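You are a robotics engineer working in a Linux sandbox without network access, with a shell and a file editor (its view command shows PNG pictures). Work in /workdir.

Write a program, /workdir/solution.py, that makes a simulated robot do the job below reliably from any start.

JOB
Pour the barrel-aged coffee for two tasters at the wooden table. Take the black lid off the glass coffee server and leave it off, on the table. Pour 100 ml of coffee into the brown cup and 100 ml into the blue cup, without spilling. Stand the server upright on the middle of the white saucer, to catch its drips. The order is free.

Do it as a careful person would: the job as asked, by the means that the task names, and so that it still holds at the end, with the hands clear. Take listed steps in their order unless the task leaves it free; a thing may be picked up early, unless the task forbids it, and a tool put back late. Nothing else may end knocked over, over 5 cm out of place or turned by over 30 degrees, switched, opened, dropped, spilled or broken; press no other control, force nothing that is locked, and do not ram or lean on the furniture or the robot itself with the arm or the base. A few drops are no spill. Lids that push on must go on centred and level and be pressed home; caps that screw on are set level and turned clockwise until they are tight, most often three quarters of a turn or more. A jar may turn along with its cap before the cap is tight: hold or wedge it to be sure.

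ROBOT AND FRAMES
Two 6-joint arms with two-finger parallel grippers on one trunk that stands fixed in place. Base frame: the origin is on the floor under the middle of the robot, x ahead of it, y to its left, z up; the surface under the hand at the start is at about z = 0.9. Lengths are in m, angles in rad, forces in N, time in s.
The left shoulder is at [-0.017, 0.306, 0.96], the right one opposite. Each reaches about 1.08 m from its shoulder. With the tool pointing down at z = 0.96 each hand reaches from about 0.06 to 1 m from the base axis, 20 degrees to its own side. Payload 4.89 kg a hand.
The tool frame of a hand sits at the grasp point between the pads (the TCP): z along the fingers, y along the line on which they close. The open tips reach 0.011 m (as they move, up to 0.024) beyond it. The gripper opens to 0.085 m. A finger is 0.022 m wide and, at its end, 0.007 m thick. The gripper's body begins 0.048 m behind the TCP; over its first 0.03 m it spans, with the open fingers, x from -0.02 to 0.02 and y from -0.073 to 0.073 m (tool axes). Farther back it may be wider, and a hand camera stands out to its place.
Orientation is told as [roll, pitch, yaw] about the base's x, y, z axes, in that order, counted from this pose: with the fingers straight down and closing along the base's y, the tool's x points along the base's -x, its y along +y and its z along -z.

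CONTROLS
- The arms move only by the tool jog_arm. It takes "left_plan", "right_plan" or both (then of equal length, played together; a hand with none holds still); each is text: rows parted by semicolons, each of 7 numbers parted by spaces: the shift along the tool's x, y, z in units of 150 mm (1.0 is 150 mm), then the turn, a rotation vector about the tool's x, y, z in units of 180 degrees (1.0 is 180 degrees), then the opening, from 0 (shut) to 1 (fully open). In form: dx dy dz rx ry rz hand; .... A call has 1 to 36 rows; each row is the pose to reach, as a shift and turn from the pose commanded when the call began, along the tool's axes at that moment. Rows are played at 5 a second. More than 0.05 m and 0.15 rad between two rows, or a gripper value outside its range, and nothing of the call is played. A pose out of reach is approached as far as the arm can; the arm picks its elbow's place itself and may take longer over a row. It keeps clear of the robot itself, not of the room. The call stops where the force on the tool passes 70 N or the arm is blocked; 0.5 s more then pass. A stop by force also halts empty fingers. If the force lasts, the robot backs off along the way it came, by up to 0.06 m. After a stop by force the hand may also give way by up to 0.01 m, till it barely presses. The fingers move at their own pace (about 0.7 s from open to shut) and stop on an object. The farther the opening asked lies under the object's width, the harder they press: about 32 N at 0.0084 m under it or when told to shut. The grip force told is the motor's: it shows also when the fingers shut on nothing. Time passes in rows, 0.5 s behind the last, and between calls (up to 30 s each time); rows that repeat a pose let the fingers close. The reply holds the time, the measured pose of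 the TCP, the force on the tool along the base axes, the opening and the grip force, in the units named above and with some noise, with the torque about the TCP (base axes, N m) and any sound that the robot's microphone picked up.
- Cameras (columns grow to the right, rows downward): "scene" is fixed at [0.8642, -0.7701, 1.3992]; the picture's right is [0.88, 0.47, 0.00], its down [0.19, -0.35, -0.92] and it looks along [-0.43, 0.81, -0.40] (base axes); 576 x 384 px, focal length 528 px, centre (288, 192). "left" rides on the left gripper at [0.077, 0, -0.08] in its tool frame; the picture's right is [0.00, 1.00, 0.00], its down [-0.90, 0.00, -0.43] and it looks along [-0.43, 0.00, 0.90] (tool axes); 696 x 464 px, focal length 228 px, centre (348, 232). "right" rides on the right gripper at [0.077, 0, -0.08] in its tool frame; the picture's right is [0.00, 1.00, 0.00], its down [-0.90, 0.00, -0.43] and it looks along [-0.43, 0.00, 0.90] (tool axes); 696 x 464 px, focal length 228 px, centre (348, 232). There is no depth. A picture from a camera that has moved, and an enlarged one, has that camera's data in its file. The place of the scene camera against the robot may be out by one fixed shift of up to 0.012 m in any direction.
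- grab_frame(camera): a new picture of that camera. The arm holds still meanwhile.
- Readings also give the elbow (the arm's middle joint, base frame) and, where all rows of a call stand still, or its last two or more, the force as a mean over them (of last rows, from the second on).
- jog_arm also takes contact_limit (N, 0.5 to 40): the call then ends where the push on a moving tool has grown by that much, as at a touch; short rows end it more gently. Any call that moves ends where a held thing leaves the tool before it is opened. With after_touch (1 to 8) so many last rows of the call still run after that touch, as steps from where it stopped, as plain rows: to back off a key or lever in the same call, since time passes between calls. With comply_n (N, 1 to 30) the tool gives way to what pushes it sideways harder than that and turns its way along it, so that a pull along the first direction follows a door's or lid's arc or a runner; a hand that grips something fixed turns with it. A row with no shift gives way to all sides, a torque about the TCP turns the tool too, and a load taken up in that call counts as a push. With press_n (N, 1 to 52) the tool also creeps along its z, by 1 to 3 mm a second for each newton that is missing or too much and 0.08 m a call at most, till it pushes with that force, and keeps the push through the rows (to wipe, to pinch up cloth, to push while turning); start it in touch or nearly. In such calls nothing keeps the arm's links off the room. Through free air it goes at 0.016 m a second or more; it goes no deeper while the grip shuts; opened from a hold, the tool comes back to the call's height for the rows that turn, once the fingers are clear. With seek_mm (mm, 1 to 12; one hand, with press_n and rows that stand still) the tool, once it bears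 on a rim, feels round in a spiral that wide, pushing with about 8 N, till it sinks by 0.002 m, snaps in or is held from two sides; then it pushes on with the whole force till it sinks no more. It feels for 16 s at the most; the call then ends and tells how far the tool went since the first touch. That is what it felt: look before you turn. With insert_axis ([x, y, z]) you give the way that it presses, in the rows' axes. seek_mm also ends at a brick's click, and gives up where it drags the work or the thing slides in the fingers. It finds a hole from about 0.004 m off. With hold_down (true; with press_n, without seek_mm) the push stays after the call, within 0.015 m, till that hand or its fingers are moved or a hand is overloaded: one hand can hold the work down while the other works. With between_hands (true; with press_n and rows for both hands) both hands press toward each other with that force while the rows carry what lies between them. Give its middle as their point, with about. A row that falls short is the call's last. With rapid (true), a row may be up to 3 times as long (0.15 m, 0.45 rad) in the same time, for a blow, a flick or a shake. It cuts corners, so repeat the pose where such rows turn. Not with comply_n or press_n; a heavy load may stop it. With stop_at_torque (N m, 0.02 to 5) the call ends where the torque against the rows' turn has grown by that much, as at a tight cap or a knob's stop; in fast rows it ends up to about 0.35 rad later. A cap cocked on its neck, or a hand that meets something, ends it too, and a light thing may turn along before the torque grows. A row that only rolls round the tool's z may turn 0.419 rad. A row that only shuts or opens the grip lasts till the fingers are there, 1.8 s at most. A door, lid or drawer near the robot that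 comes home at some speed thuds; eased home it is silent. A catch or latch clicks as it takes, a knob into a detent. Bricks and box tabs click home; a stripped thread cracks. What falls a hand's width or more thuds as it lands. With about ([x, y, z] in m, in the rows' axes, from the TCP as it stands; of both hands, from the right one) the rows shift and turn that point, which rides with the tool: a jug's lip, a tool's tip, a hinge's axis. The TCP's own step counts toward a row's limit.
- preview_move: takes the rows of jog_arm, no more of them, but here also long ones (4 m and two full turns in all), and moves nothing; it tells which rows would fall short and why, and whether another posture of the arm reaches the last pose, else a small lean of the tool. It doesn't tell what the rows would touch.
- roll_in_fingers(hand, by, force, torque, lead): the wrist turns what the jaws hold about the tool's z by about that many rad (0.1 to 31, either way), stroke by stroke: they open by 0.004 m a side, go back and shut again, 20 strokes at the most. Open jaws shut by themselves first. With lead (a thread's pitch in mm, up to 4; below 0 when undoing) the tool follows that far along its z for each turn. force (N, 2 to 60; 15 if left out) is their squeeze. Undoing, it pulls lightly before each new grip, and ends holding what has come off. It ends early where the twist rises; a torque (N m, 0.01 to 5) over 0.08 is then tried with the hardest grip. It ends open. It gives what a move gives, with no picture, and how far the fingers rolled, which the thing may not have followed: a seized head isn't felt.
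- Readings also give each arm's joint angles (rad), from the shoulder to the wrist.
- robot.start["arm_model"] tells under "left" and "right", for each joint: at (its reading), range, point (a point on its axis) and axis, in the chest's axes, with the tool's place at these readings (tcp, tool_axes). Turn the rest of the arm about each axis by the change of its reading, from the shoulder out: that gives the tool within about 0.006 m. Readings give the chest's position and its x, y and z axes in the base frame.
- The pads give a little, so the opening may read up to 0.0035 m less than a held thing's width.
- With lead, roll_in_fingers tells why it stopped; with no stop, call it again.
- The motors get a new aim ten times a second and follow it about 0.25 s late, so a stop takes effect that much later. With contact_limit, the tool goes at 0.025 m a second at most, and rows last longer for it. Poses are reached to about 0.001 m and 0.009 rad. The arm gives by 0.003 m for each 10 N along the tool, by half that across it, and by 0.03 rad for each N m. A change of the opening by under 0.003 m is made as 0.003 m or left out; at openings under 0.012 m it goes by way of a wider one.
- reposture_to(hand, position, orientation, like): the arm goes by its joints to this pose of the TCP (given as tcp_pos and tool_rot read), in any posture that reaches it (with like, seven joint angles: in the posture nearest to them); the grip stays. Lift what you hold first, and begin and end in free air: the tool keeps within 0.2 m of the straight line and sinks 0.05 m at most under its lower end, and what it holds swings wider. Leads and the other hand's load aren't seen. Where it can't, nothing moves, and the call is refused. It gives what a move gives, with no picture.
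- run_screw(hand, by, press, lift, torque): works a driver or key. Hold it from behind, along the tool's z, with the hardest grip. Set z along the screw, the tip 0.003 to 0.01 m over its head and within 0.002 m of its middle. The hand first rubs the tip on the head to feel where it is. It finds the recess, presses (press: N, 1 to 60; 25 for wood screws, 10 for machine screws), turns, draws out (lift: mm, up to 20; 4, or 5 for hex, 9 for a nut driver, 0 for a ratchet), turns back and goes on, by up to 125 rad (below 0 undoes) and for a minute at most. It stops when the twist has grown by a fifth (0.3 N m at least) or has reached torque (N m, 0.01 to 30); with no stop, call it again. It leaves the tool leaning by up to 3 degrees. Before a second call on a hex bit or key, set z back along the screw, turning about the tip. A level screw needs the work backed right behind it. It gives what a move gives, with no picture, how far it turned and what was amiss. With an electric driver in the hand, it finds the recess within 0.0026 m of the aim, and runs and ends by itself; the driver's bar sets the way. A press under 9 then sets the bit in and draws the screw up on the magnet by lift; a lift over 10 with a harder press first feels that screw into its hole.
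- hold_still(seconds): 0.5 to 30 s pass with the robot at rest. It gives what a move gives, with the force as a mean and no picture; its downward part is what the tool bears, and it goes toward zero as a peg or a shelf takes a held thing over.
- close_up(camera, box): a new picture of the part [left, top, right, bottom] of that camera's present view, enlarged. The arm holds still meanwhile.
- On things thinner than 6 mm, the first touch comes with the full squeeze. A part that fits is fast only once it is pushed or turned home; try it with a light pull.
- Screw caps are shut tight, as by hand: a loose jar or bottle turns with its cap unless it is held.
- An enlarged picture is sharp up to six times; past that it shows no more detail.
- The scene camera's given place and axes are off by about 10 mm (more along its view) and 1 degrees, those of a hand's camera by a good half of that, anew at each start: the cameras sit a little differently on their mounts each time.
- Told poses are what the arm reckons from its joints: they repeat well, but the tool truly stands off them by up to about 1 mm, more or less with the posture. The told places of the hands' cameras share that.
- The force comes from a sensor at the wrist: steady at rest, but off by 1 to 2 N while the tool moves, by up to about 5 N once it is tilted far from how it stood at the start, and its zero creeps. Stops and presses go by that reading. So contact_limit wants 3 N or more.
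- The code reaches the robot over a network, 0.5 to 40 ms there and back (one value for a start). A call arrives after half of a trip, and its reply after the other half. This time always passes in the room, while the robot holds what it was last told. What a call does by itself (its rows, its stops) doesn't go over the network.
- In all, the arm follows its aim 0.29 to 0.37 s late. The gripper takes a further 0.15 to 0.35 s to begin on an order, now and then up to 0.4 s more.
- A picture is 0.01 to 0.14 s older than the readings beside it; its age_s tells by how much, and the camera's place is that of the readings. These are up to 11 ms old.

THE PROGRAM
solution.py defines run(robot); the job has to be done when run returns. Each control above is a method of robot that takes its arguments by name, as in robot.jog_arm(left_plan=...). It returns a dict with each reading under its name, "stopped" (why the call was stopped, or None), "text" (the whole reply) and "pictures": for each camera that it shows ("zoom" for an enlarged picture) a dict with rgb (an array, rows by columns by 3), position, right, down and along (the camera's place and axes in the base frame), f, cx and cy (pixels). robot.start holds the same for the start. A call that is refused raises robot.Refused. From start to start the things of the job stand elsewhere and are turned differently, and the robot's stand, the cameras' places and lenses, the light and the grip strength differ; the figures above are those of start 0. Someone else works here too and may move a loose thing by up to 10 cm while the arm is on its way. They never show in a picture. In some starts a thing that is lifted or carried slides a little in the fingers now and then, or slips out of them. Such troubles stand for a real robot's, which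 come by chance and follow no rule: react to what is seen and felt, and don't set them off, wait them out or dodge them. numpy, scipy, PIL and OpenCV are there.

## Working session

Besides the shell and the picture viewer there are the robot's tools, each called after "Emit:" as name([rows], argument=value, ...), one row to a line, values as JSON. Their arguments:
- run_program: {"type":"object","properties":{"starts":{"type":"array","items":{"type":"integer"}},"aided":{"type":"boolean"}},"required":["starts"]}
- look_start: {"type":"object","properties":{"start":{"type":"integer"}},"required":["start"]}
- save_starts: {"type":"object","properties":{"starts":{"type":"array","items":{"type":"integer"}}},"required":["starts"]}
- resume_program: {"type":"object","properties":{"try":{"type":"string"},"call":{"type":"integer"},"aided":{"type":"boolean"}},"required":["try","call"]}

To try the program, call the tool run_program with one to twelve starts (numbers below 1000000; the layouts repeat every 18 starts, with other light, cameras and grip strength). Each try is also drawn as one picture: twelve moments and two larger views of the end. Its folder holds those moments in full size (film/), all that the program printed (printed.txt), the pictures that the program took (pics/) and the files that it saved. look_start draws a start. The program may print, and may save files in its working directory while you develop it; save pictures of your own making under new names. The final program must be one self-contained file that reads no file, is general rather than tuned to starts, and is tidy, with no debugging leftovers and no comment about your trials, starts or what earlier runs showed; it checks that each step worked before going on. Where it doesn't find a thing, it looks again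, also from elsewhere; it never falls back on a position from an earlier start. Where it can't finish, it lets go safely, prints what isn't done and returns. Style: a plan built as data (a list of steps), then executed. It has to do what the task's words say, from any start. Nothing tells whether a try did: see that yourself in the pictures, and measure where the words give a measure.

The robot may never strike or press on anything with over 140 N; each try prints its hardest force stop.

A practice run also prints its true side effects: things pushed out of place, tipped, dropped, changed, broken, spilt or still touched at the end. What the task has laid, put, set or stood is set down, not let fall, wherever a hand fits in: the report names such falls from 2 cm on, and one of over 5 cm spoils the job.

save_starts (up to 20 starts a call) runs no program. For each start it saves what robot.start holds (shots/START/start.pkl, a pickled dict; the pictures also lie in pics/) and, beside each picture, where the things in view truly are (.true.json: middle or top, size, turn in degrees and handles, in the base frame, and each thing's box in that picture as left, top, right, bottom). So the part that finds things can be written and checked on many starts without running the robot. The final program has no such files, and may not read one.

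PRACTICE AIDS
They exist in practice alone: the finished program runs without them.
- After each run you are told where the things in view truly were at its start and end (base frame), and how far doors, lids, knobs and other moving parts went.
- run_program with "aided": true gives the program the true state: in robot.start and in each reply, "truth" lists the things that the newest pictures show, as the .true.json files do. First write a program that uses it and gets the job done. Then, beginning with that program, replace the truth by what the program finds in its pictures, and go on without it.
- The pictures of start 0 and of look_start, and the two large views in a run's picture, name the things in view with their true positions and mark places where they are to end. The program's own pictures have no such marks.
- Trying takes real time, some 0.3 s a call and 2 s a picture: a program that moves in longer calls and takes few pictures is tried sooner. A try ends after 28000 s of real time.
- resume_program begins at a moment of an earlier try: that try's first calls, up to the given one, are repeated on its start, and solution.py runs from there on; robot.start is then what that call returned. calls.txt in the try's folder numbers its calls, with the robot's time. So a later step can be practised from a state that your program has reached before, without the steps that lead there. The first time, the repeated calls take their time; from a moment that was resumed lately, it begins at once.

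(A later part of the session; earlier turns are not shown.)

```bash
cd /workdir && head -90 runs/015_start12/log.txt | cut -c1-200
```

```text
[24 54s] > identify
[24 54s] mounts 3 {'left': array([  0.701,   3.539,   1.684,   0.636, -13.307,  -6.781]), 'right': array([-0.261,  5.037, -0.592, -4.009, 13.72 ,  0.228])}
[24 54s] fit server 10 0.5124 -0.0651 0.9000 az -47.3 tilt 0.0 share 0.56 moved [-0.108  0.081  0.   ] [ 0.   0.  -1.3] T(0.5124 -0.0646 0.9000 az -48 tilt 0)
[26 66s] fit server 1 0.5136 -0.0633 0.9000 az -47.1 tilt 0.0 share 0.48 moved [-0.595  2.138  0.   ] [0.  0.  0.3] T(0.5124 -0.0646 0.9000 az -48 tilt 0)
[28 69s] STOP stopped in row 5 (right hand): the force on the tool changed by as much as was asked; the commanded  {'right': ([0.5136, -0.0629, 1.0355], [0.3, -0.6, 2.0], 0.0645)}
[30 72s] HEARD pop
[30 72s] grip right 0 -> 0.0456 [0.514, -0.0642, 1.0396] [0.2, -2.4, 2.2]
[30 72s] > lay_lid_down right 0.5140 -0.0642 1.0396 az -159.9 tilt 179.5
[32 79s] STOP stopped in row 6 (right hand): the force on the tool changed by as much as was asked; the commanded  {'right': ([0.4364, -0.2062, 0.9332], [-0.3, -0.1, 2.1], 0.0456)}
[33 81s] grip right 0.064 -> 0.0639 [0.4364, -0.2062, 0.9332] [-0.7, 0.2, 1.0]
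[35 83s] search lid [([0.436, -0.206], 0.82)]
[35 83s] > pick_up_server
[35 83s] > reach_handle ('right', -1, (1, 16, 0)) 0.019
[39 94s] fit server 1 0.5151 -0.0622 0.9000 az -47.5 tilt 0.0 share 0.66 moved [0.226 1.851 0.   ] [ 0.   0.  -0.5] T(0.5124 -0.0646 0.9000 az -48 tilt 0)
[41 96s] fit server 1 0.5150 -0.0624 0.9000 az -47.6 tilt 0.0 share 0.74 moved [ 0.12  -0.165  0.   ] [ 0.   0.  -0.1] T(0.5124 -0.0646 0.9000 az -48 tilt 0)
[42 99s] grip right 0.019 -> 0.0189 [0.5076, -0.1665, 1.0068] [-0.7, -2.8, 2.3]
[45 105s] grip right 0 -> 0.0111 [0.5599, -0.1248, 0.9871] [-0.5, -3.0, 1.2]
[48 110s] fit server 1 0.5170 -0.0644 1.0010 az -48.1 tilt 2.4 share 0.41 moved [2.321 0.616 1.222] [-2.1 -1.  -0.7] T(0.5153 -0.0647 0.9980 az -47 tilt 2)
[48 110s] > carry 0.3577 -0.0305 0.9910 az -30.0 tilt 0.0
[50 114s] fit server 1 0.3573 -0.0299 0.9911 az -31.0 tilt 0.4 share 0.40 moved [-0.144  0.254  0.003] [-0.6 -0.2 -1.1] T(0.3551 -0.0335 0.9890 az -29 tilt 1)
[50 114s] > find_again left cup 0.2954 0.0055 0.9000 az 0.0 tilt 0.0
[50 114s] > watch left
[52 118s] fit cup 1 0.2949 0.0060 0.9000 az -1.2 tilt 0.0 share 0.96 moved [-0.508  0.442  0.   ] [ 0.   0.  -1.2] T(0.2951 0.0062 0.9000 az 8 tilt 0) T(0.6880 0.1400 0.9000 az -90 tilt 0)
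[53 118s] ml 0.0 tilt 0.43 [1] w 0.0108
[56 127s] ml 0.0 tilt 45.51 [44] w 0.0108
[58 130s] ml 0.0 tilt 48.90 [48] w 0.0108
[60 134s] ml 0.0 tilt 52.47 [51] w 0.0108
[62 138s] ml 0.0 tilt 56.01 [55] w 0.0108
[64 141s] ml 0.0 tilt 59.30 [58] w 0.0108
[66 145s] ml 0.0 tilt 62.94 [61] w 0.0108
[68 149s] ml 3.3 tilt 66.25 [65] w 0.0108
[70 152s] ml 41.9 tilt 70.25 [69] w 0.0108
[72 156s] ml 75.4 tilt 73.37 [72] w 0.0108
[74 159s] ml 93.6 tilt 75.39 [74] w 0.0108
[76 162s] ml 99.2 tilt 75.90 [74] w 0.0108
[78 168s] ml 90.2 tilt 0.43 [1] w 0.0108
[78 168s] > carry 0.3572 -0.0300 0.9910 az -30.0 tilt 0.0
[82 174s] fit server 1 0.3569 -0.0290 0.9912 az -30.0 tilt 1.4 share 0.39 moved [-0.664  0.177  0.323] [0.7 0.9 0.2] T(0.3550 -0.0337 0.9880 az -28 tilt 1)
[82 174s] > find_again left cup 0.2949 0.0060 0.9000 az -1.2 tilt 0.0
[82 174s] > watch left
[84 179s] fit cup 1 0.2949 0.0060 0.9000 az -1.1 tilt 0.0 share 0.88 moved [0.062 0.085 0.   ] [0. 0. 0.] T(0.2951 0.0062 0.9000 az 8 tilt 0) T(0.6880 0.1400 0.9000 az -90 tilt 0)
[85 179s] ml 95.5 tilt 1.43 [1] w 0.0108
[88 190s] ml 92.3 tilt 71.48 [71] w 0.0108
[90 192s] ml 91.8 tilt 72.15 [71] w 0.0108
[92 195s] ml 91.8 tilt 72.61 [72] w 0.0108
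[94 198s] ml 91.8 tilt 73.44 [73] w 0.0108
[96 201s] ml 91.3 tilt 74.17 [73] w 0.0108
[98 204s] ml 101.3 tilt 74.99 [74] w 0.0108
[100 209s] ml 93.4 tilt 0.16 [3] w 0.0108
[100 209s] > carry 0.3573 -0.0300 0.9910 az -30.0 tilt 0.0
[103 216s] fit server 1 0.3567 -0.0320 0.9910 az -30.6 tilt 2.8 share 0.42 moved [ 0.2   -1.696  0.304] [-2.6 -0.2 -0.7] T(0.3552 -0.0324 0.9880 az -30 tilt 3)
[103 216s] > find_again left cup 0.2949 0.0060 0.9000 az -1.1 tilt 0.0
[103 216s] > watch left
[105 219s] fit cup 1 0.2954 0.0062 0.9000 az -0.7 tilt 0.0 share 0.94 moved [0.427 0.147 0.   ] [0.  0.  0.4] T(0.2951 0.0062 0.9000 az 8 tilt 0) T(0.6880 0.1400 0.9000 az -90 tilt 0)
[106 219s] ml 90.7 tilt 2.82 [3] w 0.0108
[109 230s] ml 90.7 tilt 70.47 [70] w 0.0108
[111 232s] ml 90.2 tilt 71.39 [71] w 0.0108
[113 235s] ml 90.7 tilt 71.98 [71] w 0.0108
[115 238s] ml 90.2 tilt 72.79 [72] w 0.0108
[117 241s] ml 90.2 tilt 73.56 [73] w 0.0108
[119 244s] ml 90.7 tilt 74.37 [74] w 0.0108
[121 247s] ml 102.9 tilt 75.37 [75] w 0.0108
[123 252s] ml 94.4 tilt 0.18 [2] w 0.0108
[123 252s] > carry 0.3577 -0.0298 0.9910 az -30.0 tilt 0.0
[127 259s] fit server 1 0.3582 -0.0309 0.9908 az -32.3 tilt 1.8 share 0.45 moved [ 0.411 -1.073 -0.186] [-1.9 -0.3 -2. ] T(0.3563 -0.0322 0.9880 az -31 tilt 2)
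[127 259s] > find_again left cup 0.2954 0.0062 0.9000 az -0.7 tilt 0.0
[127 259s] > watch left
[129 263s] fit cup 1 0.2944 0.0062 0.9000 az 8.9 tilt 0.0 share 0.94 moved [-0.925 -0.002  0.   ] [0.  0.  9.6] T(0.2951 0.0062 0.9000 az 8 tilt 0) T(0.6880 0.1400 0.9000 az -90 tilt 0)
[130 263s] ml 94.7 tilt 1.83 [2] w 0.0108
[133 273s] ml 95.0 tilt 70.76 [70] w 0.0108
[135 276s] ml 94.4 tilt 71.35 [71] w 0.0108
[137 278s] ml 94.7 tilt 71.35 [71] w 0.0108
[139 281s] ml 94.4 tilt 71.99 [71] w 0.0108
[141 284s] ml 95.0 tilt 72.57 [72] w 0.0108
[143 287s] ml 94.4 tilt 72.57 [72] w 0.0108
[145 290s] ml 94.7 tilt 73.22 [72] w 0.0108
[147 293s] ml 94.4 tilt 73.80 [73] w 0.0108
[149 296s] ml 95.0 tilt 74.44 [74] w 0.0108
[151 298s] ml 94.4 tilt 74.92 [74] w 0.0108
[153 301s] ml 94.4 tilt 74.92 [74] w 0.0108
[155 304s] ml 105.0 tilt 75.72 [75] w 0.0108
[157 310s] ml 96.6 tilt 0.37 [0] w 0.0108
[157 310s] > carry 0.7340 0.0842 0.9910 az -50.0 tilt 0.0
[161 321s] fit server 1 0.7334 0.0845 0.9899 az -49.5 tilt 0.1 share 0.48 moved [-0.584 -0.235 -0.423] [-0.  -0.1  0.7] T(0.7306 0.0815 0.9890 az -49 tilt 0)
[161 321s] > find_again left cup 0.6877 0.1393 0.9000 az 0.0 tilt 0.0
[161 321s] > watch left
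[163 327s] fit cup 1 0.6880 0.1396 0.9000 az 0.6 tilt 0.0 share 0.85 moved [0.323 0.262 0.   ] [0.  0.  0.6] T(0.2951 0.0062 0.9000 az 8 tilt 0) T(0.6880 0.1400 0.9000 az -90 tilt 0)
[164 327s] ml 0.0 tilt 0.10 [0] w 0.0108
[167 337s] ml 0.0 tilt 74.05 [74] w 0.0105
[169 341s] ml 17.8 tilt 77.61 [77] w 0.0105
```

```bash
cd /workdir && sed -n '91,200p' runs/015_start12/log.txt | grep -v "^.*> watch" | cut -c1-170 | awk 'NR<9 || /saucer|set_down|STOP|grip|fit server/'; cd runs/015_start12; python3 -c "
import os; os.chdir('/workdir'); os.system('python3 dev/show.py '+' '.join('runs/015_start12/v%03d_level.pkl'%n for n in (68,70,76,78,85,96)))"
```

```text
[171 345s] ml 55.1 tilt 81.17 [81] w 0.0105
[173 348s] ml 79.1 tilt 84.66 [84] w 0.0105
[175 352s] ml 97.6 tilt 87.27 [87] w 0.0105
[177 355s] ml 101.3 tilt 87.65 [87] w 0.0105
[179 361s] ml 92.8 tilt 0.25 [3] w 0.0105
[179 361s] > carry 0.7343 0.0844 0.9910 az -50.0 tilt 0.0
[182 368s] fit server 1 0.7319 0.0806 0.9918 az -53.1 tilt 2.7 share 0.48 moved [ 0.279 -4.335  1.069] [-2.5 -0.1 -3.3] T(0.7312 0.0800 0.9880 az -53 tilt 3)
[182 368s] > find_again left cup 0.6880 0.1396 0.9000 az 0.6 tilt 0.0
[202 411s] fit server 1 0.7344 0.0846 0.9913 az -50.1 tilt 0.2 share 0.52 moved [-0.172 -0.167 -0.102] [-0.1 -0.  -0.1] T(0.7317 0.0817 0.9900 az -50 tilt 0)
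[225 462s] > find_again left saucer 0.8562 -0.0487 0.9000 az 0.0 tilt 0.0
[227 466s] fit saucer 1 0.8570 -0.0497 0.9000 az -0.0 tilt 0.0 share 0.86 moved [ 0.767 -0.957  0.   ] [ 0.  0. -0.] T(0.8570 -0.0490 0.9000 az 179 tilt 0)
[227 466s] > set_down 0.8570 -0.0497 0.9090 az -60.0 tilt 0.0
[228 466s] fit server 1 0.8552 -0.0504 0.9991 az -63.3 tilt 3.3 share 0.53 moved [ 0.352 -2.27  -0.259] [-3.4 -0.5 -3.1] T(0.8549 -0.0509 0.9940 az -63 tilt 3)
[230 470s] STOP stopped in row 6 (right hand): the force on the tool changed by as much as was asked; the commanded  {'right': ([0.8916, -0.1191, 0.9947], [0.4, -2.6, 0.3
[231 472s] grip right 0.019 -> 0.0195 [0.8912, -0.1193, 0.9945] [-0.3, -3.9, 2.3]
[233 474s] fit server 1 0.8623 -0.0428 0.9090 az -55.4 tilt 0.0 share 0.40 moved [-3.243  8.082  0.   ] [0.  0.  4.6] T(0.8547 -0.0510 0.9090 az -62 tilt 2)
```

View /workdir/dev/o.png

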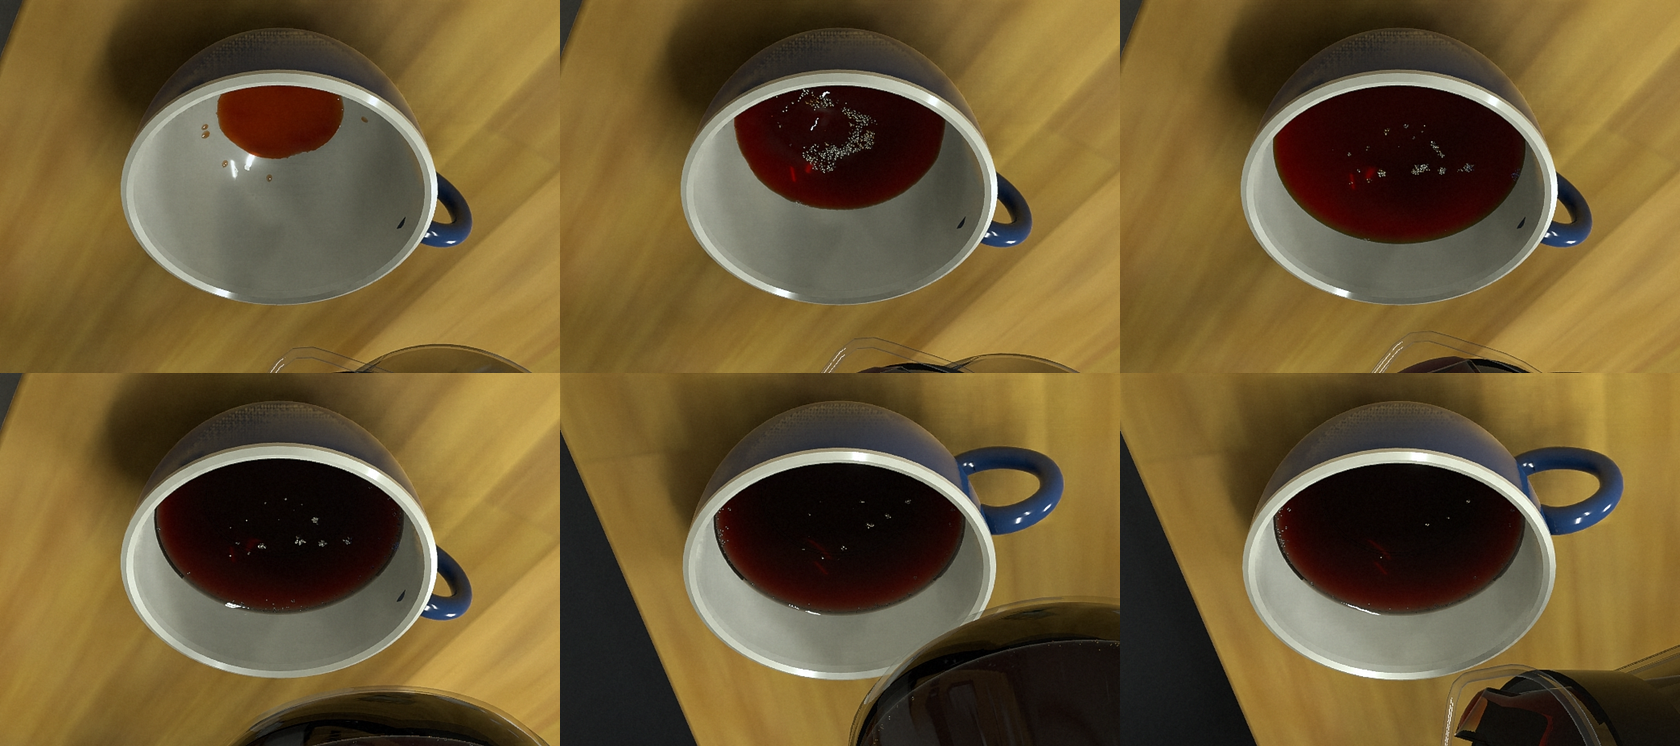

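```bash
cd /workdir; ls; ls runs; cat build.sh; wc -l src/*.py; cat src/a_geometry.py src/b_arm.py
```

```text
build.sh
dev
pics
runs
shots
solution.py
src
start0
002_start9
003_start2
004_start12
005_start12
006_start12
007_start12
008_start12
009_start0
009_start1
009_start11
009_start13
009_start14
009_start15
009_start17
009_start3
009_start5
009_start7
009_start8
009_start9
010_start9
011_start9
012_start12
013_start12
014_start12
015_start12
#!/bin/bash
cd /workdir
if [ "$1" = "d" ]; then cat src/*.py dev/debug.py ${2:+dev/$2} > solution.py; else cat src/*.py > solution.py; fi
python3 -c "import ast;ast.parse(open('solution.py').read())" && wc -l solution.py
   92 src/a_geometry.py
  101 src/b_arm.py
  339 src/c_vision.py
  112 src/d_body.py
  144 src/e_planning.py
  513 src/f_job.py
   34 src/g_plan.py
 1335 total
"""Take the lid off a coffee server, pour 100 ml into each of two cups, stand the server on a saucer.

Lengths are in m, angles in rad, poses are 4x4 matrices in the base frame.
"""
import itertools
import math
from dataclasses import dataclass, field, replace
from functools import cached_property

import cv2
import numpy as np
from scipy import ndimage
from scipy.optimize import least_squares
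from scipy.spatial.transform import Rotation

rad = np.radians
X, Y, Z = np.eye(3)
HANDS = ("left", "right")
TABLE_Z = 0.9


class Trouble(Exception):
    """A step has not worked; it may be tried again."""


class NoWay(Trouble):
    """No clear way was found; nothing has moved."""


# ---------------------------------------------------------------- geometry

def vec(x, y, z):
    return np.stack(np.broadcast_arrays(x, y, z), -1).astype(float)


def norm(v):
    return np.linalg.norm(v, axis=-1)


def unit(v):
    return v / np.maximum(norm(v), 1e-12)[..., None]


def dot(a, b):
    return (a * b).sum(-1)


def heading(azimuth):
    return vec(np.cos(azimuth), np.sin(azimuth), 0)


def wrap(angle):
    return (angle + np.pi) % (2 * np.pi) - np.pi


def pose(position=(0, 0, 0), axes=np.eye(3)):
    position = np.asarray(position, float)
    out = np.zeros(np.broadcast_shapes(position.shape[:-1], axes.shape[:-2]) + (4, 4))
    out[..., :3, :3], out[..., :3, 3], out[..., 3, 3] = axes, position, 1
    return out


def turn(axis, angle):
    vectors = np.asarray(angle, float)[..., None] * axis
    axes = Rotation.from_rotvec(vectors.reshape(-1, 3)).as_matrix()
    return pose(axes=axes.reshape(vectors.shape[:-1] + (3, 3)))


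def nudge(six):
    """The pose for a shift and a rotation vector."""
    return pose(six[:3], Rotation.from_rotvec(six[3:]).as_matrix())


def offset(a, b):
    """The shift and the rotation vector from pose a to pose b, in a's axes."""
    step = np.linalg.inv(a) @ b
    return np.concatenate([step[..., :3, 3], Rotation.from_matrix(step[..., :3, :3]).as_rotvec()], -1)


def apply(frame, points):
    return points @ np.swapaxes(frame[..., :3, :3], -1, -2) + frame[..., None, :3, 3]


def combos(*values):
    """Every combination of the values, as one flat array for each argument."""
    return [a.ravel() for a in np.meshgrid(*values, indexing="ij")]


def between(a, b, count):
    return np.array([a @ nudge(offset(a, b) * t) for t in np.linspace(0, 1, count)])


# ---------------------------------------------------------------- the arms
# Joints are the six that move. The left arm is the mirror image of the right one.

SHOULDER = np.array([0.06, -0.42, 0.96])
UPPER_ARM, FOREARM, WRIST_SIDE, WRIST_LINK, TOOL_LENGTH = 0.425, 0.392, 0.134, 0.1, 0.242
JOINT_LOW = np.array([-0.5, -0.85, 0.1, -1.13, -2.93, -3.03])
JOINT_HIGH = np.array([2.0, 1.6, 2.8, 4.7, 2.93, 3.03])
MIRROR = {"left": np.array([1, -1, 1]), "right": np.array([1, 1, 1])}
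FULL_OPENING = 0.085
FINGERS_DOWN = pose(axes=np.diag([-1.0, 1.0, -1.0]))
CAMERA_MOUNT = pose([0.077, 0, -0.08], Rotation.from_euler("zy", [90, -25.5], degrees=True).as_matrix())

# Resting joints for the two postures of the wrist: +1 suits a steep hand, -1 a level one.
REST = {1: np.array([-0.3, -0.45, 1.55, 1.1, 1.57, 0.0]),
        -1: np.array([-0.3, -0.45, 1.55, -0.6, -1.57, 0.0])}
CROSSING = {wrist: np.array([-0.3, -0.45, 1.55, 0.3, 0.35 * wrist, 0.0]) for wrist in REST}
JOINT_SPREAD = np.array([0.3, 0.3, 0.35, 0.5, 0.5, 0.7])

# Balls (x, y, z, radius) that cover the hand in its tool frame, with the fingers shut.
HAND_BALLS = np.array([
    [0, 0, -0.255, 0.046], [0, 0, -0.21, 0.044], [0, 0, -0.165, 0.044], [0, 0, -0.125, 0.042],
    [0.085, 0, -0.095, 0.027], [0.055, 0, -0.115, 0.015], [-0.044, 0, -0.118, 0.022],
    [-0.044, 0, -0.098, 0.022], [0, 0, -0.085, 0.034], [0, 0.04, -0.062, 0.022], [0, -0.04, -0.062, 0.022],
    [0, 0.022, -0.03, 0.018], [0, -0.022, -0.03, 0.018], [0, 0, 0.006, 0.019], [0, 0, 0.006, 0.019]])
FINGER_TRAVEL = np.outer([0] * 9 + [0.15, -0.15, 0.4, -0.4, 0.5, -0.5], Y)  # of these balls, for each m of opening
LIMB_RADII = np.repeat([0.056, 0.058, 0.04, 0.044], [7, 3, 9, 6])
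ARM_RADII = np.concatenate([LIMB_RADII, HAND_BALLS[:, 3]])


def skeleton(q):
    """Elbow, three wrist points, the arm plane's normal and the tool's x and z, for a right arm."""
    q0, q1, q2, q3, q4, q5 = np.moveaxis(q, -1, 0)[..., None]
    out, normal = heading(q0[..., 0]), heading(q0[..., 0] + np.pi / 2)
    link = np.cos(q1 + q2 - q3) * out - np.sin(q1 + q2 - q3) * Z
    elbow = SHOULDER + UPPER_ARM * (np.sin(q1) * out + np.cos(q1) * Z)
    wrist1 = elbow + FOREARM * (np.sin(q1 + q2) * out + np.cos(q1 + q2) * Z)
    wrist2 = wrist1 + WRIST_SIDE * normal
    z = np.cos(q4) * normal + np.sin(q4) * np.cross(normal, link)
    x = -np.cos(q5) * link - np.sin(q5) * np.cross(z, link)
    return elbow, wrist1, wrist2, wrist2 + WRIST_LINK * link, normal, x, z


def forward(hand, q):
    *_, wrist3, _, x, z = (v * MIRROR[hand] for v in skeleton(q))
    return pose(wrist3 + TOOL_LENGTH * z, np.stack([x, np.cross(z, x), z], -1))


def joint_room(q):
    """How far the joints are from their limits and from the wrist's singular posture."""
    return np.minimum(np.minimum(q - JOINT_LOW, JOINT_HIGH - q).min(-1), np.abs(q[..., 4]) - 0.25)


def within_range(q, wrist):
    return np.where(((joint_room(q) > 0) & (q[..., 4] * wrist > 0))[..., None], q, np.nan)


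def inverse(hand, wrist, tool):
    """Joints for tool poses in one posture of the wrist; NaN where they are out of reach."""
    x, z, tcp = (tool[..., :3, i] * MIRROR[hand] for i in (0, 2, 3))
    wrist3 = tcp - TOOL_LENGTH * z - SHOULDER
    with np.errstate(invalid="ignore", divide="ignore"):
        q0 = np.arctan2(wrist3[..., 1], wrist3[..., 0]) - np.arcsin(WRIST_SIDE / norm(wrist3[..., :2]))
        out, normal = heading(q0), heading(q0 + np.pi / 2)
        q4 = wrist * np.arccos(dot(z, normal))
        link = np.cross(z, normal) / np.sin(q4)[..., None]
        q5 = np.arctan2(-dot(x, np.cross(z, link)), -dot(x, link))
        wrist1 = wrist3 - WRIST_LINK * link
        ahead, high = dot(wrist1, out), wrist1[..., 2]
        q2 = np.arccos((ahead ** 2 + high ** 2 - UPPER_ARM ** 2 - FOREARM ** 2) / (2 * UPPER_ARM * FOREARM))
        q1 = np.arctan2(ahead, high) - np.arctan2(FOREARM * np.sin(q2), UPPER_ARM + FOREARM * np.cos(q2))
        q3 = wrap(q1 + q2 - np.arctan2(dot(link, out), link[..., 2])) + np.pi / 2
    return within_range(np.stack([q0, q1, q2, q3, q4, q5], -1), wrist)


def arm_balls(hand, q, opening):
    """Centres of the balls that cover an arm, matching ARM_RADII."""
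    elbow, wrist1, wrist2, wrist3, normal, _, _ = skeleton(q)
    limbs = [(SHOULDER + 0.138 * normal, elbow + 0.138 * normal, 7),
             (elbow + 0.02 * normal, elbow + 0.14 * normal, 3),
             (elbow + 0.007 * normal, wrist1 + 0.007 * normal, 9),
             (wrist1 - 0.012 * normal, wrist2 - 0.035 * normal, 3),
             (wrist2 - 0.15 * (wrist3 - wrist2), wrist3, 3)]
    centres = np.concatenate([np.linspace(a, b, n, axis=-2) for a, b, n in limbs], -2) * MIRROR[hand]
    return np.concatenate([centres, apply(forward(hand, q), HAND_BALLS[:, :3] + opening * FINGER_TRAVEL)], -2)


def ball_gap(centres, radii, others, other_radii):
    """The narrowest gap between two sets of balls."""
    squares = (dot(centres, centres)[..., None] + dot(others, others)[..., None, :]
               - 2 * centres @ np.swapaxes(others, -1, -2))
    return (np.sqrt(np.maximum(squares, 0)) - radii[:, None] - other_radii).min((-2, -1))


def post_gap(centres, radii, posts):
    """The narrowest gap between balls and upright cylinders (x, y, radius, top)."""
    aside = norm(centres[..., None, :2] - posts[:, :2]) - posts[:, 2]
    above = centres[..., None, 2] - posts[:, 3]
    gap = np.hypot(np.maximum(aside, 0), np.maximum(above, 0)) + np.minimum(np.maximum(aside, above), 0)
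    return (gap - radii[:, None]).min((-2, -1))
```

```bash
cd /workdir; cat src/c_vision.py
```

```text
# ---------------------------------------------------------------- the things
# Each has its frame at the middle of its foot. The server's x points to its handle.

CUP_RADIUS, CUP_HEIGHT = 0.0495, 0.058
SAUCER_RADIUS, SAUCER_HEIGHT = 0.0745, 0.019
COLLAR_OUTSIDE, COLLAR_INSIDE, COLLAR_LOW, COLLAR_HIGH = 0.0434, 0.0412, 0.085, 0.1074
KNOB_RADIUS, KNOB_LAID = 0.0228, 0.02
TUBE_RADIUS = 0.0046
HANDLE = np.array([[0.0592, 0, 0.1088], [0.0678, 0, 0.1018], [0.0745, 0, 0.0898], [0.0772, 0, 0.0779],
                   [0.0791, 0, 0.062], [0.077, 0, 0.0505], [0.0705, 0, 0.0418]])
# Inside of a cup: height, radius and the millilitres up to that height.
CUP_WALL = np.array([[0.008, 0.016, 0], [0.012, 0.025, 6], [0.02, 0.033, 28], [0.03, 0.039, 69], [0.04, 0.0425, 122],
                     [0.05, 0.045, 182], [0.058, 0.0465, 235]])
RIMS = {"cup": (CUP_RADIUS, CUP_HEIGHT), "saucer": (SAUCER_RADIUS, SAUCER_HEIGHT)}

# How far a fit may move a thing along and about its own axes.
ON_TABLE = np.array([0.03, 0.03, 0, 0, 0, 0.3])
IN_HAND = np.array([0.01, 0.005, 0.01, 0.05, 0.15, 0.05])
RIM_PLAY = np.array([0.03, 0.03, 0.005, 0, 0, 0])


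def standing(x, y, azimuth=0.0, z=TABLE_Z):
    return pose(vec(x, y, z)) @ turn(Z, azimuth)


def azimuth_of(frame):
    return math.atan2(frame[1, 0], frame[0, 0])


def upright(frame, z):
    return standing(*frame[:2, 3], azimuth_of(frame), z)


def circle(radius, height, eye, count=72):
    """Points of a level circle and, for each, the way out of its outline as seen from eye."""
    out = heading(np.linspace(0, 2 * np.pi, count, endpoint=False))
    points = radius * out + height * Z
    across = unit(np.cross(points - eye, np.cross(Z, out)))
    return points, across * np.sign(dot(across, out))[:, None]


def tube(line, radius, eye, count=24):
    """The same for both flanks of a tube along a line."""
    at = np.linspace(0, len(line) - 1, count)
    middle, tangent = (np.stack([np.interp(at, np.arange(len(line)), c) for c in a.T], -1)
                       for a in (line, np.gradient(line, axis=0)))
    across = unit(np.cross(tangent, middle - eye))
    across = np.concatenate([across, -across])
    return np.tile(middle, (2, 1)) + radius * across, across


def outline(kind, eye):
    """The outline by which a thing is measured, in its own frame."""
    if kind in RIMS:
        return circle(*RIMS[kind], eye)
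    parts = [tube(HANDLE, TUBE_RADIUS, eye)] if kind == "server" else []
    for height, side in ((COLLAR_HIGH, 1), (COLLAR_LOW, -1)):
        for radius, outward in ((COLLAR_OUTSIDE, 1), (COLLAR_INSIDE, -1)):
            points, across = circle(radius, height, eye)
            shows = dot(points[:, :2], points[:, :2] - eye[:2]) * side * outward > 0
            parts.append((points[shows], outward * across[shows]))
    return tuple(np.concatenate(p) for p in zip(*parts))


# ---------------------------------------------------------------- pictures

def ramp(value, low, high):
    return np.clip((value - low) / (high - low), 0, 1).astype(np.float32)


class View:
    """A picture with its camera. mounts holds the corrections found for the cameras' told places."""

    def __init__(self, camera, picture, mounts, opening=None, wood_colour=None):
        self.camera, self.mounts, self.opening = camera, mounts, opening
        self.rgb = np.asarray(picture["rgb"], np.float32)
        self.f, self.centre = picture["f"], np.array([picture["cx"], picture["cy"]])
        axes = np.column_stack([picture[k] for k in ("right", "down", "along")])
        self.told = pose(picture["position"], Rotation.from_matrix(axes).as_matrix())
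        if wood_colour is None:
            r, g, b = np.moveaxis(self.rgb, -1, 0)
            warm = (r > 80) & (g < r) & (g > 0.55 * r) & (b < 0.62 * r)
            wood_colour = np.median(self.rgb[warm], axis=0) if warm.sum() > 500 else np.array([190, 140, 60])
        self.wood_colour = wood_colour

    @property
    def frame(self):
        return self.told @ nudge(self.mounts[self.camera])

    @property
    def eye(self):
        return self.frame[:3, 3]

    def project(self, points):
        local = (points - self.eye) @ self.frame[:3, :3]
        depth = np.where(local[..., 2:] > 0.01, local[..., 2:], np.nan)
        return self.centre + self.f * local[..., :2] / depth

    @cached_property
    def open_sight(self):
        """Where the picture is not covered by its own hand."""
        rows, columns = np.indices(self.rgb.shape[:2])
        if self.opening is None:
            return np.ones(rows.shape, bool)
        aside = np.abs(columns - self.centre[0]) - 2100 * self.opening / 2
        below = rows - (236 + 32 * (self.opening / FULL_OPENING) ** 2)
        fingers = (below > 0) & (aside > -26) & (aside < 36 + np.maximum(0.8 * below, 2.4 * below - 70))
        return ~fingers & (rows < 375)

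    def sample(self, image, points):
        """Values of an image of this view at points in space; NaN where these are out of sight."""
        pixels = np.nan_to_num(self.project(points) - 0.5, nan=-9).astype(np.float32)
        source = np.where(self.open_sight, image, np.nan).astype(np.float32)
        return cv2.remap(source, pixels, None, cv2.INTER_LINEAR, borderValue=np.nan)

    @cached_property
    def tone(self):
        """Log of each colour, relative to the table's wood."""
        return np.log((cv2.GaussianBlur(self.rgb, (0, 0), 0.7) + 8) / (self.wood_colour + 8))

    @cached_property
    def pale(self):
        return ramp(self.tone[..., 2] - self.tone[..., 0], 0.3, 0.6) * ramp(self.tone[..., 2], 0.1, 0.4)

    @cached_property
    def dark(self):
        return ramp(self.tone[..., 0], -0.6, -1.1)

    @cached_property
    def green(self):
        red, green, blue = np.moveaxis(self.tone, -1, 0)
        return ramp(green - red, 0.55, 0.75) * ramp(blue - green, 1.0, 0.8)

    @cached_property
    def wood(self):
        red, green, blue = np.moveaxis(self.tone, -1, 0)
        return ramp(blue - red, 0.62, 0.45) * ramp(red, -0.8, -0.55) * ramp(np.abs(green - red), 0.25, 0.15)


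@dataclass
class Edges:
    """Found edges: each says that a point of the thing lies in a plane through the camera."""
    view: View
    points: np.ndarray
    planes: np.ndarray
    share: float

    def misses(self, frame, mount=None):
        """By how many pixels the outline of a thing at frame lies outside each edge."""
        camera = self.view.frame if mount is None else self.view.told @ nudge(mount)
        local = apply(np.linalg.inv(camera) @ frame, self.points)
        return dot(self.planes, local) / norm(local) * min(self.view.f, 600)


def find_edges(view, kind, frame, reach):
    """Search the outline of a thing, expected at frame, up to reach across."""
    own, across = outline(kind, apply(np.linalg.inv(frame), view.eye[None])[0])
    points, across = apply(frame, own), across @ frame[:3, :3].T
    step = 0.4 * np.median(norm(points - view.eye)) / view.f
    count = int(reach / step) + 4
    lines = points[:, None] + across[:, None] * step * np.arange(-count, count + 1)[:, None]
    if kind in RIMS:
        profile = -view.sample(view.rgb[..., 2], lines) / view.wood_colour[0]
    else:
        profile = view.sample(view.rgb[..., 0], lines) / view.wood_colour[0]
    seen = np.isfinite(profile).all(1)
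    rise = ndimage.gaussian_filter1d(np.nan_to_num(profile), 1.5, order=1, mode="nearest")
    best = np.argmax(rise[:, 1:-1] * np.hanning(4 * count - 1)[count:-count], 1) + 1
    before, peak, after = (rise[np.arange(len(best)), best + k] for k in (-1, 0, 1))
    good = seen & (peak > 0.018) & (peak >= before) & (peak >= after)
    fine = 0.5 * (before - after) / np.minimum(before - 2 * peak + after, -1e-9)
    rays = unit(points + across * (step * (best + fine - count))[:, None] - view.eye)
    planes = unit(across - dot(across, rays)[:, None] * rays) @ view.frame[:3, :3]
    return Edges(view, own[good], planes[good], good.mean())


def fit_outline(views, kind, frame, reaches=(0.01, 0.004, 0.002), play=ON_TABLE):
    """Move a thing onto its edges. Gives its frame and, for the best view, the share of edges that agree."""
    free = play > 0
    for reach in reaches:
        found = [find_edges(v, kind, frame, reach) for v in views]

        def moved(p, start=frame):
            return start @ nudge(np.diag(play)[:, free] @ p)

        def misses(p):
            return np.concatenate([e.misses(moved(p)) for e in found] + [p])

        frame = moved(least_squares(misses, np.zeros(free.sum()), loss="cauchy", f_scale=250 * reach).x)
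    return frame, max(e.share * np.mean(np.abs(e.misses(frame)) < 1.0) if e.share else 0.0 for e in found)


def coffee_in(view, cup):
    """The millilitres in a cup, from how high the coffee reaches on its wall."""
    cup, share = fit_outline([view], "cup", cup, (0.006, 0.002, 0.001), RIM_PLAY)
    heights = np.arange(CUP_HEIGHT - 0.005, CUP_WALL[0, 0], -0.0001)
    radii = np.interp(heights, *CUP_WALL.T[:2])
    wall = cup[:3, 3] + heading(rad(np.arange(0, 360, 4)))[:, None] * radii[:, None] + heights[:, None] * Z
    rays = view.eye - wall
    exits = wall + rays * ((CUP_HEIGHT - heights) / rays[..., 2])[..., None]
    shade = view.sample(view.rgb[..., 1], wall)
    shade[norm(exits[..., :2] - cup[:2, 3]) > CUP_RADIUS - 0.005] = np.nan
    white = shade[:, :30].mean(1)
    usable = (white > 0.55 * view.wood_colour[1]) & (np.isfinite(shade).mean(1) > 0.7)
    if share < 0.4 or usable.sum() < 12:
        raise Trouble("the inside of the cup is not in sight")
    covered = shade[usable] < 0.4 * white[usable, None]
    level = np.median(np.where(covered.any(1), heights[covered.argmax(1)], 0))
    return float(np.interp(level, *CUP_WALL.T[::2]))


# ---------------------------------------------------------------- searching the table

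CELL = 0.004
GRID = np.stack(np.meshgrid(np.arange(0.1, 1.3, CELL), np.arange(-0.65, 0.65, CELL), indexing="ij"), -1)


def layer(height):
    return vec(GRID[..., 0], GRID[..., 1], TABLE_Z + height)


def ring_mean(values, inner, outer):
    """Mean of a grid over a ring round each cell; NaN where less than 60 % of the ring is known."""
    span = np.arange(-int(outer / CELL), int(outer / CELL) + 1) * CELL
    distance = np.hypot(*np.meshgrid(span, span))
    ring = ((distance >= inner) & (distance <= outer)).astype(np.float32)
    known = cv2.filter2D(np.isfinite(values).astype(np.float32), -1, ring, borderType=cv2.BORDER_CONSTANT)
    total = cv2.filter2D(np.nan_to_num(values), -1, ring, borderType=cv2.BORDER_CONSTANT)
    return np.where(known > 0.6 * ring.sum(), total / np.maximum(known, 1), np.nan)


def likeness(view, kind):
    """For each cell, how much the view looks as if the thing stood there."""
    if kind in RIMS:
        radius, height = RIMS[kind]
        pale = view.sample(view.pale, layer(height))
        return ring_mean(pale, radius - 0.011, radius - 0.002) - ring_mean(pale, radius + 0.004, radius + 0.014)
    if kind == "lid":
        dark = view.sample(view.dark, layer(KNOB_LAID))
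        return ring_mean(dark, 0, KNOB_RADIUS - 0.002) - 2 * ring_mean(dark, 0.047, 0.06)
    collar = view.sample(view.dark, layer(0.1))
    return (ring_mean(collar, 0.034, 0.043) + ring_mean(view.sample(view.dark, layer(0.015)), 0, 0.05)) / 2 \
        - 0.8 * ring_mean(collar, 0.085, 0.11)


def pooled(maps, doubt):
    """Mean of the maps that know a cell, drawn toward zero where few do."""
    return np.nansum(maps, 0) / (np.isfinite(maps).sum(0) + doubt)


def search(views, kind, count=1, slack=0.0, allowed=True):
    """The likeliest places of a thing, as (x, y) and likeness."""
    size = 2 * int(slack / CELL) + 1
    maps = [likeness(v, kind) for v in views]
    maps = [np.where(np.isfinite(m), ndimage.maximum_filter(np.nan_to_num(m, nan=-1), size), np.nan) for m in maps]
    score = ndimage.gaussian_filter(pooled(maps, 0.15 * len(views)), 0.8) * allowed
    places = []
    for _ in range(count):
        best = np.unravel_index(np.argmax(score), score.shape)
        places.append((GRID[best], score[best]))
        score = np.where(norm(GRID - GRID[best]) < 0.09, 0, score)
    return places


def handle_azimuth(views, xy, height):
    """The way that the server's handle points, and how clearly it shows."""
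    azimuths = rad(np.arange(0, 360, 2))
    frames = standing(*xy, azimuths, height)
    line = apply(frames, np.concatenate([HANDLE[1:-1], (HANDLE[1:-2] + HANDLE[2:-1]) / 2]))
    contrasts = []
    for view in views:
        across = unit(np.cross(apply(frames, HANDLE[[4]]) - apply(frames, HANDLE[[1]]), line - view.eye))
        on, *beside = (view.sample(view.tone[..., 0], line + k * across) for k in (0, 0.01, -0.01))
        contrasts.append(np.clip(np.maximum(*beside) - on, 0, 0.6).mean(1)
                         + np.clip(np.minimum(*beside) - on, -0.3, 0.6).mean(1) - np.clip(on + 1.2, 0, 0.8).mean(1))
    score = pooled(contrasts, 0.15 * len(views))
    return azimuths[np.argmax(score)], score.max()


def calibrate(views, things, mounts):
    """Fit the cameras' true mounts and the places of round things (kind, frame) to all views at once."""
    cameras = sorted({v.camera for v in views})
    spread = np.tile([0.005] * 3 + [0.01] * 3, len(cameras))
    frames = [frame for _, frame in things]
    for reach in (0.004, 0.0025):
        found = []
        for view, (i, (kind, _)) in itertools.product(views, enumerate(things)):
            own, share = fit_outline([view], kind, frames[i], (0.02, 0.008, reach))
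            if share > 0.6 and norm(own[:2, 3] - frames[i][:2, 3]) < 5 * reach + 0.005:
                edges = find_edges(view, kind, own, reach)
                found.append((i, cameras.index(view.camera), edges))

        def misses(p):
            mount, place, blur = np.split(p, [len(spread), -len(cameras)])
            mount, place = mount.reshape(-1, 6), place.reshape(-1, 2)
            return np.concatenate([e.misses(standing(*place[i]), mount[c]) - 100 * blur[c] for i, c, e in found]
                                  + [mount.ravel() / spread])

        start = np.concatenate([mounts[c] for c in cameras] + [f[:2, 3] for f in frames] + [np.zeros(len(cameras))])
        fit = least_squares(misses, start, loss="soft_l1", f_scale=0.4, x_scale=0.01)
        mounts.update(zip(cameras, fit.x[:len(spread)].reshape(-1, 6)))
        frames = [standing(*xy) for xy in fit.x[len(spread):-len(cameras)].reshape(-1, 2)]


def spot(views, kind, allowed=True, height=TABLE_Z):
    """The frame of a thing that the views show within the allowed cells, or None."""
    best, best_worth = None, 0.0
    for xy, score in search(views, kind, 3 if kind == "server" else 1, allowed=allowed):
        frame = standing(*xy, 0.0, height)
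        if kind == "server":
            xy = fit_outline(views, "collar", frame, (0.012, 0.005))[0][:2, 3]
            azimuth, score = handle_azimuth(views, xy, height)
            frame = standing(*xy, azimuth, height)
        if score > 0.35:
            frame, share = fit_outline(views, kind, frame)
            if share > 0.3 and score * share > best_worth:
                best, best_worth = frame, score * share
    return best


def find_bag(views):
    """Where the tall green coffee bag stands, or None: below its green, a column that hides the wood."""
    green = pooled([ring_mean(v.sample(v.green, layer(0.16)), 0, 0.04) for v in views], 0.15 * len(views))
    if green.max() < 0.08:
        return None
    solid = sum(pooled([ring_mean(1 - v.sample(v.wood, layer(height)), 0, 0.04) for v in views], 0.3)
                for height in (0.02, 0.06, 0.1, 0.14, 0.17))
    return GRID[np.unravel_index(np.argmax(solid * (green > 0.4 * green.max())), green.shape)]


def bare_table(views):
    """The cells where most views show bare wood."""
    return pooled([v.sample(v.wood, layer(0)) for v in views], 0.3) > 0.45


def cells_near(frame, distance):
    return norm(GRID - frame[:2, 3]) < distance
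```

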